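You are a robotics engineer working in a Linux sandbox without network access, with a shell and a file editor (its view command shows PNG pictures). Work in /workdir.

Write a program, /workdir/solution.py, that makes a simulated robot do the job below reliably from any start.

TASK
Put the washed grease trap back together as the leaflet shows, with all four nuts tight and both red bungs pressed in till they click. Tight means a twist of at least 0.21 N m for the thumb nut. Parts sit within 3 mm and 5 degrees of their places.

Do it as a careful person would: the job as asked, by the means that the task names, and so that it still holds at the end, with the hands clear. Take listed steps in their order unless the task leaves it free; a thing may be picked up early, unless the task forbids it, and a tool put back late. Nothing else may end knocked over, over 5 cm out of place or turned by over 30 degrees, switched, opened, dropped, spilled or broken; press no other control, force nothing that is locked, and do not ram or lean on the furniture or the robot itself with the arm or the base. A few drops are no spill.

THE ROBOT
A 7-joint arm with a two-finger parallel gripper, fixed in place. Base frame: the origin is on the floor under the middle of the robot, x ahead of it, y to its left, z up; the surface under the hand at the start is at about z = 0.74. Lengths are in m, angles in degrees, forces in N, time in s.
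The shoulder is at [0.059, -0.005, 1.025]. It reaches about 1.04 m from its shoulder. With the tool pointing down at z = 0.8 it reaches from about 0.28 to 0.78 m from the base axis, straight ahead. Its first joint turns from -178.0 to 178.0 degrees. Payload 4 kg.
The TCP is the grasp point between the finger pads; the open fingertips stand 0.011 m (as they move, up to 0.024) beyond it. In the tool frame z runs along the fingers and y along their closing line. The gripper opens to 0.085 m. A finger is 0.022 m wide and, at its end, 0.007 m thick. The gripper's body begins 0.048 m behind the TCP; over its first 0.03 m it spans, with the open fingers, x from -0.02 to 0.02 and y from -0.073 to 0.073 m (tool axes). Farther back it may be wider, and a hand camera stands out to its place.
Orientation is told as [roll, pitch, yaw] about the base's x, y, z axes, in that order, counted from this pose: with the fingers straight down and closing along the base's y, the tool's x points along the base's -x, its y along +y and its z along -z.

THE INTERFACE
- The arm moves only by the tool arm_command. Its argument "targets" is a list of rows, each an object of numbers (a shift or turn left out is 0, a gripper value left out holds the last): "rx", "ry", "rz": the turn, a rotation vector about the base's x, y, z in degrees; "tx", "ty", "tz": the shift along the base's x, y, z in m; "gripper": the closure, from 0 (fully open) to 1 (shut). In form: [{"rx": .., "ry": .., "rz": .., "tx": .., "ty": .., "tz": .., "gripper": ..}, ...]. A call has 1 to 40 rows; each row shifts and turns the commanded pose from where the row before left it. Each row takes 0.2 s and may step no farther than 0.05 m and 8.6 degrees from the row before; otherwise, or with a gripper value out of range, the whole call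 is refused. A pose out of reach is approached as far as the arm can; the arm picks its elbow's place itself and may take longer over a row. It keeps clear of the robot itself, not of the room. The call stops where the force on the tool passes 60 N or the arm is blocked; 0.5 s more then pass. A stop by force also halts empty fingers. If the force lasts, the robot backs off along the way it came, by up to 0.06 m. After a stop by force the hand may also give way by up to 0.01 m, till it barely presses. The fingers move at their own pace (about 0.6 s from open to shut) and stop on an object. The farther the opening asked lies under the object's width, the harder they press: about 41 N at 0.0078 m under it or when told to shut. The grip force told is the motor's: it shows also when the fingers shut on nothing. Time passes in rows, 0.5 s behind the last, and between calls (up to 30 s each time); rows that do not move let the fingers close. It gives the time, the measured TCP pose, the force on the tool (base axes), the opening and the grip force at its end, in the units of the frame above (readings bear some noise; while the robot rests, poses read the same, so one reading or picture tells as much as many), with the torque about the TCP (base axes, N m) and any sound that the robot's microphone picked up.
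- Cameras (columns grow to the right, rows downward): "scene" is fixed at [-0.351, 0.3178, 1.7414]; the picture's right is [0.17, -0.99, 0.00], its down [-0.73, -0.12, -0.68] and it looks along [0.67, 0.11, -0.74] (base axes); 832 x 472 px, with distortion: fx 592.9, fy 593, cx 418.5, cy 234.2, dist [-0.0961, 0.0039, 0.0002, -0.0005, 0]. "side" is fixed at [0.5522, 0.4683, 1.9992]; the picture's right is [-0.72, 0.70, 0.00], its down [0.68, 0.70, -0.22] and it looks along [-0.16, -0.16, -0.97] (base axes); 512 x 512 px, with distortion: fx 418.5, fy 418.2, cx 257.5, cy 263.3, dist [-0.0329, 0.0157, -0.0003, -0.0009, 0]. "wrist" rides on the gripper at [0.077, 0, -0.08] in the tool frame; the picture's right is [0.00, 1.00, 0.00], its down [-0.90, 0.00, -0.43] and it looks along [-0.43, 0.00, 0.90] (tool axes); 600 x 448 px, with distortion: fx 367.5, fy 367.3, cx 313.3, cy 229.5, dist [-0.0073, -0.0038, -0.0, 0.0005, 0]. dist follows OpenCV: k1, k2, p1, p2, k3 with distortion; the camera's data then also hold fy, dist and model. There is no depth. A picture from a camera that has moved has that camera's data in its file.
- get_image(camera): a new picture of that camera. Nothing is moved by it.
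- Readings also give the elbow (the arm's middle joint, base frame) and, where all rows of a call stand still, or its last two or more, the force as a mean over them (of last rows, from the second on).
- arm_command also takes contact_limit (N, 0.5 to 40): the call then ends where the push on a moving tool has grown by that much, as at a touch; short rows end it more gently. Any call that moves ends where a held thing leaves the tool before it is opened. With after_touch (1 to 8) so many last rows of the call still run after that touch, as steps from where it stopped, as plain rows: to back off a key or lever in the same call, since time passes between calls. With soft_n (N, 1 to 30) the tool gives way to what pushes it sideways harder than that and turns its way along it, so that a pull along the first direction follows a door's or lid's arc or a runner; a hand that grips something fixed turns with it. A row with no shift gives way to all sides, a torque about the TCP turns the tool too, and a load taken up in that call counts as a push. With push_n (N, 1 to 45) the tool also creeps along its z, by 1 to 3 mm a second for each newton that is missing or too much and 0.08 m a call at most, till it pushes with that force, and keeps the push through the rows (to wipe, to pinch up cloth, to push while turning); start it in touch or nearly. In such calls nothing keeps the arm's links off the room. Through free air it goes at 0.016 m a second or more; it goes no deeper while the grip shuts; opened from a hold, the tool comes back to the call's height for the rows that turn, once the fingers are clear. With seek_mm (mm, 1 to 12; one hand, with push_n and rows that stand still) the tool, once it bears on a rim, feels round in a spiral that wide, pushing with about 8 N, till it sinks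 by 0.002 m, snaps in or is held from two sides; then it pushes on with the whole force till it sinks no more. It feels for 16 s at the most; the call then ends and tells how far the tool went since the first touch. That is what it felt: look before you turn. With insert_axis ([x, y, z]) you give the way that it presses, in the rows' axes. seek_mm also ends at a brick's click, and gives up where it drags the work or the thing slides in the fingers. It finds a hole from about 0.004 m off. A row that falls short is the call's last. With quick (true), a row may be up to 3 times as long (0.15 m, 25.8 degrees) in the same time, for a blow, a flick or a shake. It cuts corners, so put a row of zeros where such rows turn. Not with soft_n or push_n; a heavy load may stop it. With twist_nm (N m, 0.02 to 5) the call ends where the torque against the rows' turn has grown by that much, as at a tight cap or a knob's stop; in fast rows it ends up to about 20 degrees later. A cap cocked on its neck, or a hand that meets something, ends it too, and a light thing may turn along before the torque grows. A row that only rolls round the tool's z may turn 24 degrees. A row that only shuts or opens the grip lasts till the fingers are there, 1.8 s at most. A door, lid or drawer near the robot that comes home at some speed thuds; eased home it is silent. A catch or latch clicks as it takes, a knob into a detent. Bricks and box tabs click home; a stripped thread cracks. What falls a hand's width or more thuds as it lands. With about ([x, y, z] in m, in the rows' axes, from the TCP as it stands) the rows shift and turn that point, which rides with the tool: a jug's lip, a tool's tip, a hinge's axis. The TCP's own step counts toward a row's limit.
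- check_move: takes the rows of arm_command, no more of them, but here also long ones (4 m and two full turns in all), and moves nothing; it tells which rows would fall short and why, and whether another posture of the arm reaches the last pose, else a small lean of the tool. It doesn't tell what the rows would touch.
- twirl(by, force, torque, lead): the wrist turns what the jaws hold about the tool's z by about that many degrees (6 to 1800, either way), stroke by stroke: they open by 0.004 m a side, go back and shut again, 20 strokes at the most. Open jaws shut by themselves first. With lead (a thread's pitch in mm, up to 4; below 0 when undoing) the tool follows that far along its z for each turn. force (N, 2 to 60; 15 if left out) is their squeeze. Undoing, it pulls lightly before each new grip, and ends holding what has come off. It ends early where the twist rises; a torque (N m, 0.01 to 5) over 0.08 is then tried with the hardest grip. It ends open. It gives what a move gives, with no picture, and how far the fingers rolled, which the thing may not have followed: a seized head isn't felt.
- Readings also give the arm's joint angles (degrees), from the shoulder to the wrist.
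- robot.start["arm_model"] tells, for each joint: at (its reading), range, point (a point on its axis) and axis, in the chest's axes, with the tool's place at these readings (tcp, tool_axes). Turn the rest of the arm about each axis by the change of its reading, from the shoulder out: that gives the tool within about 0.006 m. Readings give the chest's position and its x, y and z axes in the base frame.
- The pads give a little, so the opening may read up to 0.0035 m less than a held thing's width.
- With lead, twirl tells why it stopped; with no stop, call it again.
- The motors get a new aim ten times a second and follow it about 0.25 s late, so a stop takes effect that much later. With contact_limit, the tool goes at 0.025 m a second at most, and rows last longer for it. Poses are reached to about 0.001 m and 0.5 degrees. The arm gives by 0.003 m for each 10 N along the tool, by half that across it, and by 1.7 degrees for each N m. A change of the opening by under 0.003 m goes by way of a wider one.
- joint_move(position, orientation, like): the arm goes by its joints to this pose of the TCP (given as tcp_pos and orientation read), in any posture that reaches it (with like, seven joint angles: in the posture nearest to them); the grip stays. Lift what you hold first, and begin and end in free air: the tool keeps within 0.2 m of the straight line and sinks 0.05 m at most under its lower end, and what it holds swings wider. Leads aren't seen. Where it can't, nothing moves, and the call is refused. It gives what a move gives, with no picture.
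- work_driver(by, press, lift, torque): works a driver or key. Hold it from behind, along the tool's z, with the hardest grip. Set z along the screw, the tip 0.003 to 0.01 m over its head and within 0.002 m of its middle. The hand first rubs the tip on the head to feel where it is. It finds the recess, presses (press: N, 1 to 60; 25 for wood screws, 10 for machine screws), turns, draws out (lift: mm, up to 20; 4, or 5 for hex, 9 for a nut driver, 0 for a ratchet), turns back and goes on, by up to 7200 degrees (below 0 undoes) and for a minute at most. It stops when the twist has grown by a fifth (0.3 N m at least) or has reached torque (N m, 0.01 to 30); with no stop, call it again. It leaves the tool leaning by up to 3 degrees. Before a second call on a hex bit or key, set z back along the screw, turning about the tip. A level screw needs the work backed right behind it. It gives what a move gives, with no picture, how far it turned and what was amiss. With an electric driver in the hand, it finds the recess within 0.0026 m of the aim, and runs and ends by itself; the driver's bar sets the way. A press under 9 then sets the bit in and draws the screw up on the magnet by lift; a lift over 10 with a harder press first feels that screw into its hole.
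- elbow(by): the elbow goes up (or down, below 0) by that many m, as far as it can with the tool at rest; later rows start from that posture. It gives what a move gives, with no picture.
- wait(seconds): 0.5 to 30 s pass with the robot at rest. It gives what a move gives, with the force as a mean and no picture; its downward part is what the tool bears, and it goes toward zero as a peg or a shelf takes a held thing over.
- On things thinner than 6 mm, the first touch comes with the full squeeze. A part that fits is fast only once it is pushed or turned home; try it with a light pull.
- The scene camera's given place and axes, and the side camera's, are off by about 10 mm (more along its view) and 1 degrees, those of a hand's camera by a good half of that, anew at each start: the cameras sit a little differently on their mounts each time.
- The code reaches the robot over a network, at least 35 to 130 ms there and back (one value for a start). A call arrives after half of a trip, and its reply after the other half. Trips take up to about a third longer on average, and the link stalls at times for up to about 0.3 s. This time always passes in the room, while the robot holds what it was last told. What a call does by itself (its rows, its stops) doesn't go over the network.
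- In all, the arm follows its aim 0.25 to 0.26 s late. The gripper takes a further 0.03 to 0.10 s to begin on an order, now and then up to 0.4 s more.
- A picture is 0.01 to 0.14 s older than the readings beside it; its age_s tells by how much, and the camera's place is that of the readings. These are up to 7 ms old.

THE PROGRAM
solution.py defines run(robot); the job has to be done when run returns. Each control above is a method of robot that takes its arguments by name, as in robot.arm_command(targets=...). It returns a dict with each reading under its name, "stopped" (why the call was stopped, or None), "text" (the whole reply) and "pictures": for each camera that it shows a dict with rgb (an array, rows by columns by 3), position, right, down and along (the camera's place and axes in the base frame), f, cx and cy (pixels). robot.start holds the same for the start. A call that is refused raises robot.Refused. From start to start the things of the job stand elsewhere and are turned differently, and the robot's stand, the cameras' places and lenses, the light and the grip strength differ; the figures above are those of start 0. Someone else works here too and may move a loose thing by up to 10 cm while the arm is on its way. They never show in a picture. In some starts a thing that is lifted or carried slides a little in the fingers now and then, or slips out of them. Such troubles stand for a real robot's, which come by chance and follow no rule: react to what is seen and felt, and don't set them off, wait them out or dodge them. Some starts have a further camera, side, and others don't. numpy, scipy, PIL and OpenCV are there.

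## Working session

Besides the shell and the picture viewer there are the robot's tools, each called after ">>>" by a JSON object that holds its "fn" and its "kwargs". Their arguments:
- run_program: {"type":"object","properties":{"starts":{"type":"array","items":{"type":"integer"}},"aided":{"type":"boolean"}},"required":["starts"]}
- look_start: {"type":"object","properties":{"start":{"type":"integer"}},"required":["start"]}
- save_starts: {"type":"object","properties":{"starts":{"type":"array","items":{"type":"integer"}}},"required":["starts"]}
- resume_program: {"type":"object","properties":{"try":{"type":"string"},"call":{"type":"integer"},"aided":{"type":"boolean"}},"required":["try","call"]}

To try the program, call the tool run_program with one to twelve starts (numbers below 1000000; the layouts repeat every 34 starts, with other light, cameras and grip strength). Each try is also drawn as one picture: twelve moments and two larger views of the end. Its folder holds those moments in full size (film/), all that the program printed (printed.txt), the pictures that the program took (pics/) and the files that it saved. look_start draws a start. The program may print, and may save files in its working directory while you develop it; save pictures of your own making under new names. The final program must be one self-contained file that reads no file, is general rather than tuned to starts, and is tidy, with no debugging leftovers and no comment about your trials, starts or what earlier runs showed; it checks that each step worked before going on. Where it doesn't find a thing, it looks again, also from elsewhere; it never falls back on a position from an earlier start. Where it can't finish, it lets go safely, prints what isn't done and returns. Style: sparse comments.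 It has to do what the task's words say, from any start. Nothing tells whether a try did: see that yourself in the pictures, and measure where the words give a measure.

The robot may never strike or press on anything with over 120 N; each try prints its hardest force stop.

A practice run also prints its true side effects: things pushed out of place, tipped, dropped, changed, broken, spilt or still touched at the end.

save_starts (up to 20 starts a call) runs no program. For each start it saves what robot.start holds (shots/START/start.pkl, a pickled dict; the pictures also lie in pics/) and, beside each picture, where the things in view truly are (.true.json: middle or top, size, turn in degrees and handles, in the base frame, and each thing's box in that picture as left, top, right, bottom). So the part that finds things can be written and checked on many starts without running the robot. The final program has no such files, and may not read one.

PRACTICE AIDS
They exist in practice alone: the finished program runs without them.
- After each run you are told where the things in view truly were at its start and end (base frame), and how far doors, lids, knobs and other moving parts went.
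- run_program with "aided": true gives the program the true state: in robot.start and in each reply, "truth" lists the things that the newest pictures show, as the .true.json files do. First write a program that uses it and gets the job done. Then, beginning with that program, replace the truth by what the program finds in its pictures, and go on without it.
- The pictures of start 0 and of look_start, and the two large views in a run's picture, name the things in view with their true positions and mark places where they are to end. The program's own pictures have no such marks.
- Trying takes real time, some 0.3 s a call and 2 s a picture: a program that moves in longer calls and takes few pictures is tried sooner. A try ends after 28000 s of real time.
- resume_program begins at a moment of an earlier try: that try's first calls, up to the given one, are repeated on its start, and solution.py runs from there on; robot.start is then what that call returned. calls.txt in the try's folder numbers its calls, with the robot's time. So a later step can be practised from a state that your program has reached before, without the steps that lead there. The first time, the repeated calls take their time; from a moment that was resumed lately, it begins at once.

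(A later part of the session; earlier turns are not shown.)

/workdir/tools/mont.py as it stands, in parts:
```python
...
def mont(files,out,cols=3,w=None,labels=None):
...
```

View /workdir/v/s.png

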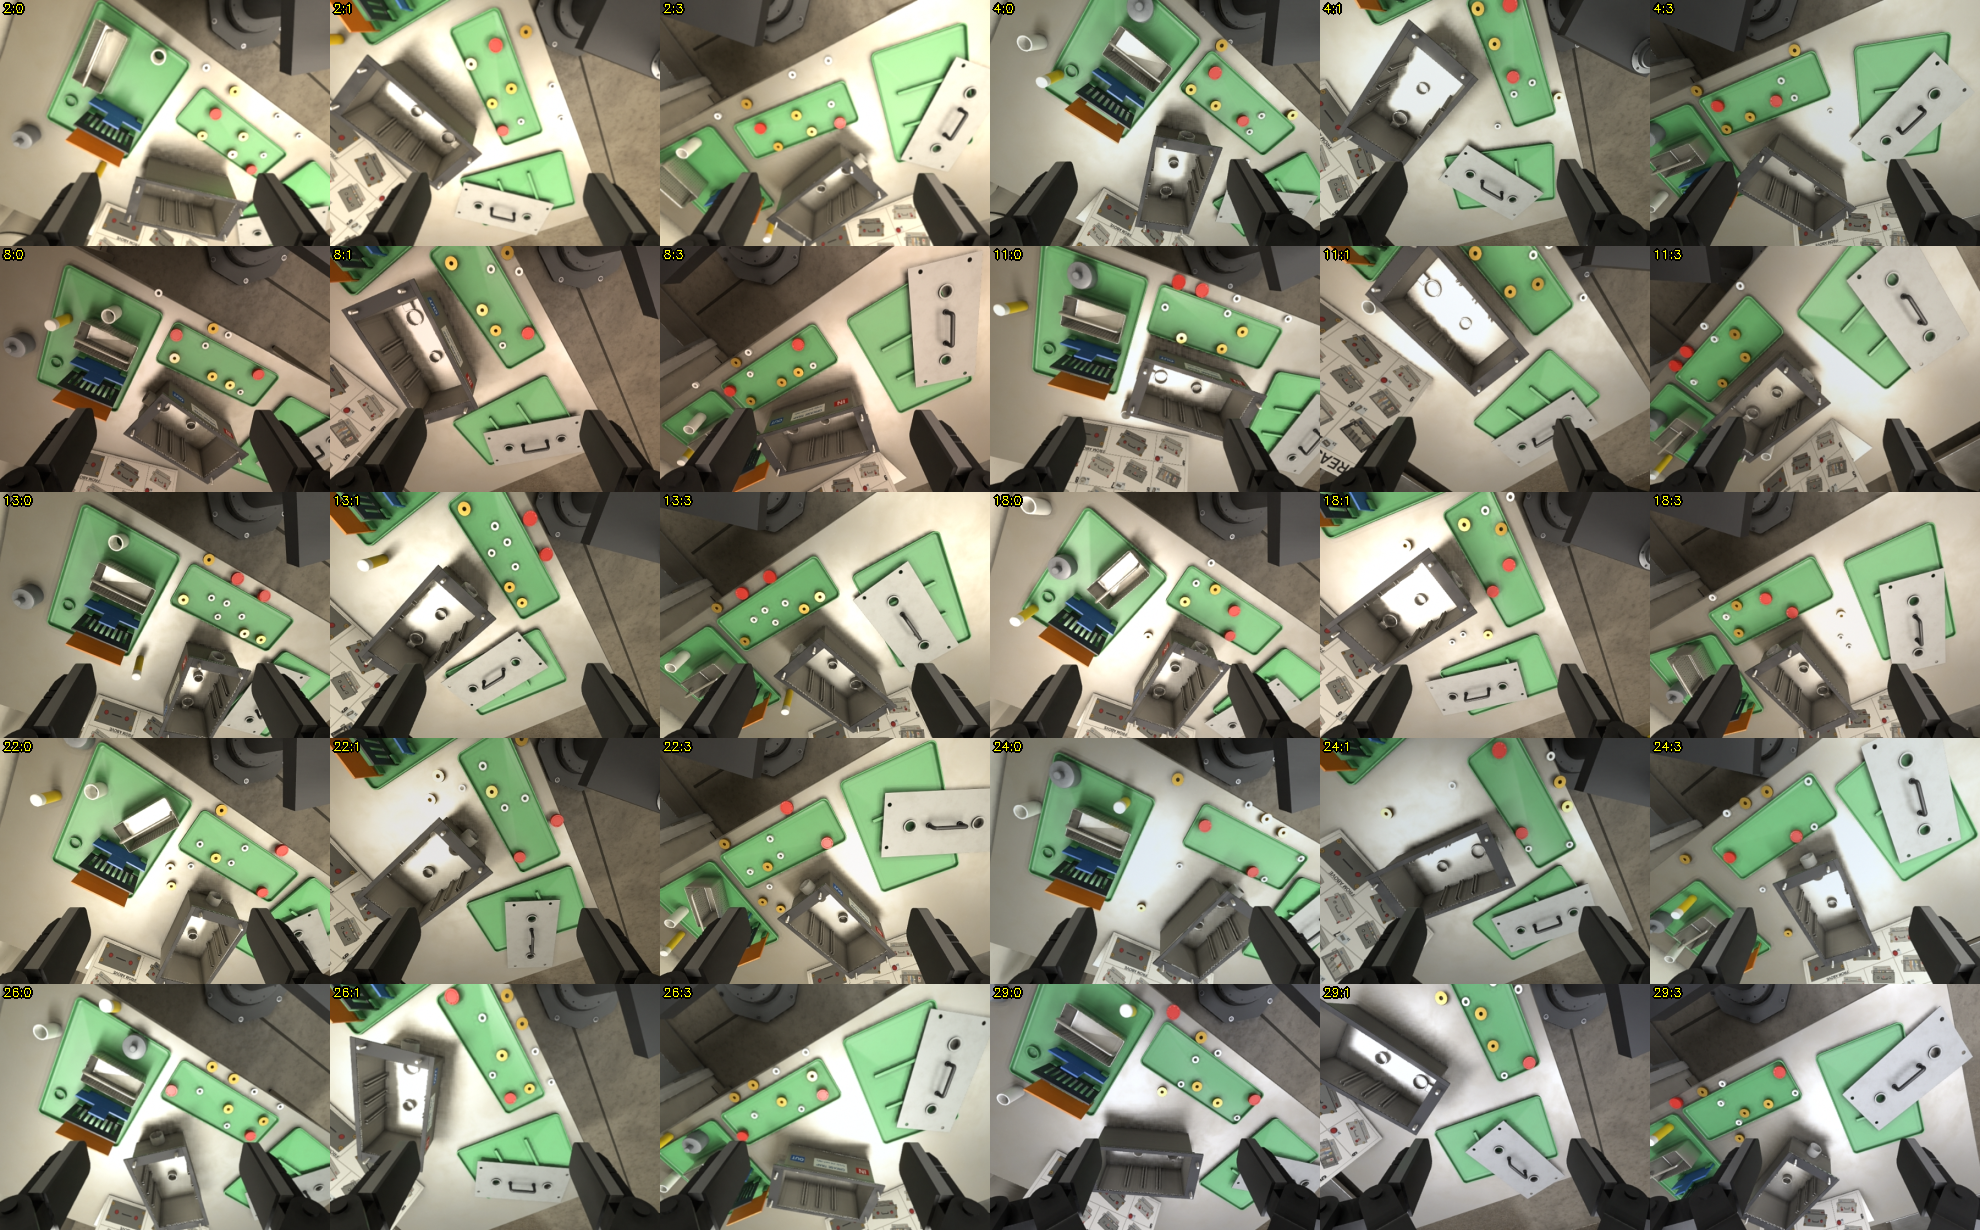

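View /workdir/start0/pics/000_scene.png

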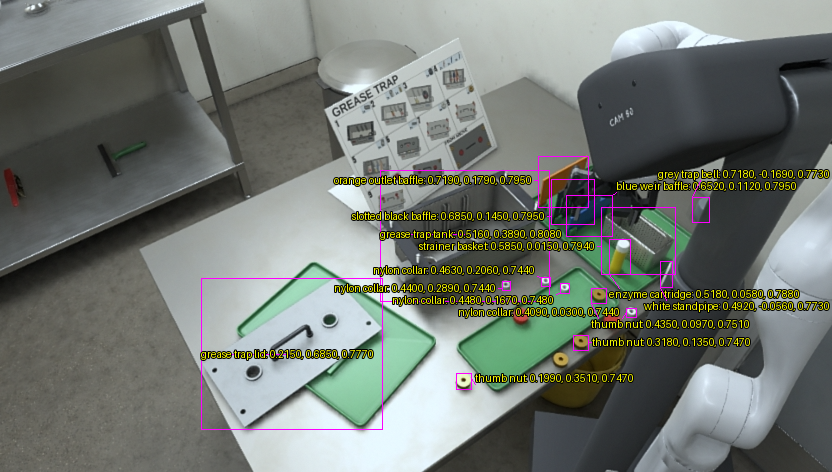

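```bash
cd /workdir; cat > /tmp/m.py <<'E'
import pickle,sys
sys.path.insert(0,'tools');from mont import mont
V=pickle.load(open(f'runs/005_start1/views.pkl','rb'))
I=[1,5,8,11,13,14,16,18,19,20,23,26]
mont([V[i]['rgb'][...,::-1] for i in I],f'v/a.png',4,490,I)
V=pickle.load(open(f'runs/007_start1/views.pkl','rb'));W=pickle.load(open(f'runs/008_start1/views.pkl','rb'))
print([(i,v['tag']) for i,v in enumerate(V)],[(i,v['tag']) for i,v in enumerate(W)])
L=[v for v in V if v['tag']=='over']+[W[i] for i in (4,13,20,22)]
mont([v['rgb'][...,::-1] for v in L],f'v/b.png',4,490,[v['tag'] for v in L])
E
python3 /tmp/m.py
```

```text
[(0, 'pipe'), (1, 'over'), (2, 'left'), (3, 'cart'), (4, 'over'), (5, 'left'), (6, 'bell'), (7, 'over'), (8, 'left'), (9, 'orange'), (10, 'over'), (11, 'left'), (12, 'blue'), (13, 'over'), (14, 'left'), (15, 'black'), (16, 'over'), (17, 'left'), (18, 'basket'), (19, 'over'), (20, 'left'), (21, 'lid'), (22, 'over'), (23, 'left')] [(0, 'lid'), (1, 'over'), (2, 'left'), (3, 'collar'), (4, 'over'), (5, 'left'), (6, 'collar'), (7, 'over'), (8, 'left'), (9, 'collar'), (10, 'over'), (11, 'left'), (12, 'nut'), (13, 'over'), (14, 'on'), (15, 'tw'), (16, 'tw'), (17, 'tw'), (18, 'left'), (19, 'bung'), (20, 'over'), (21, 'on'), (22, 'left')]
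```

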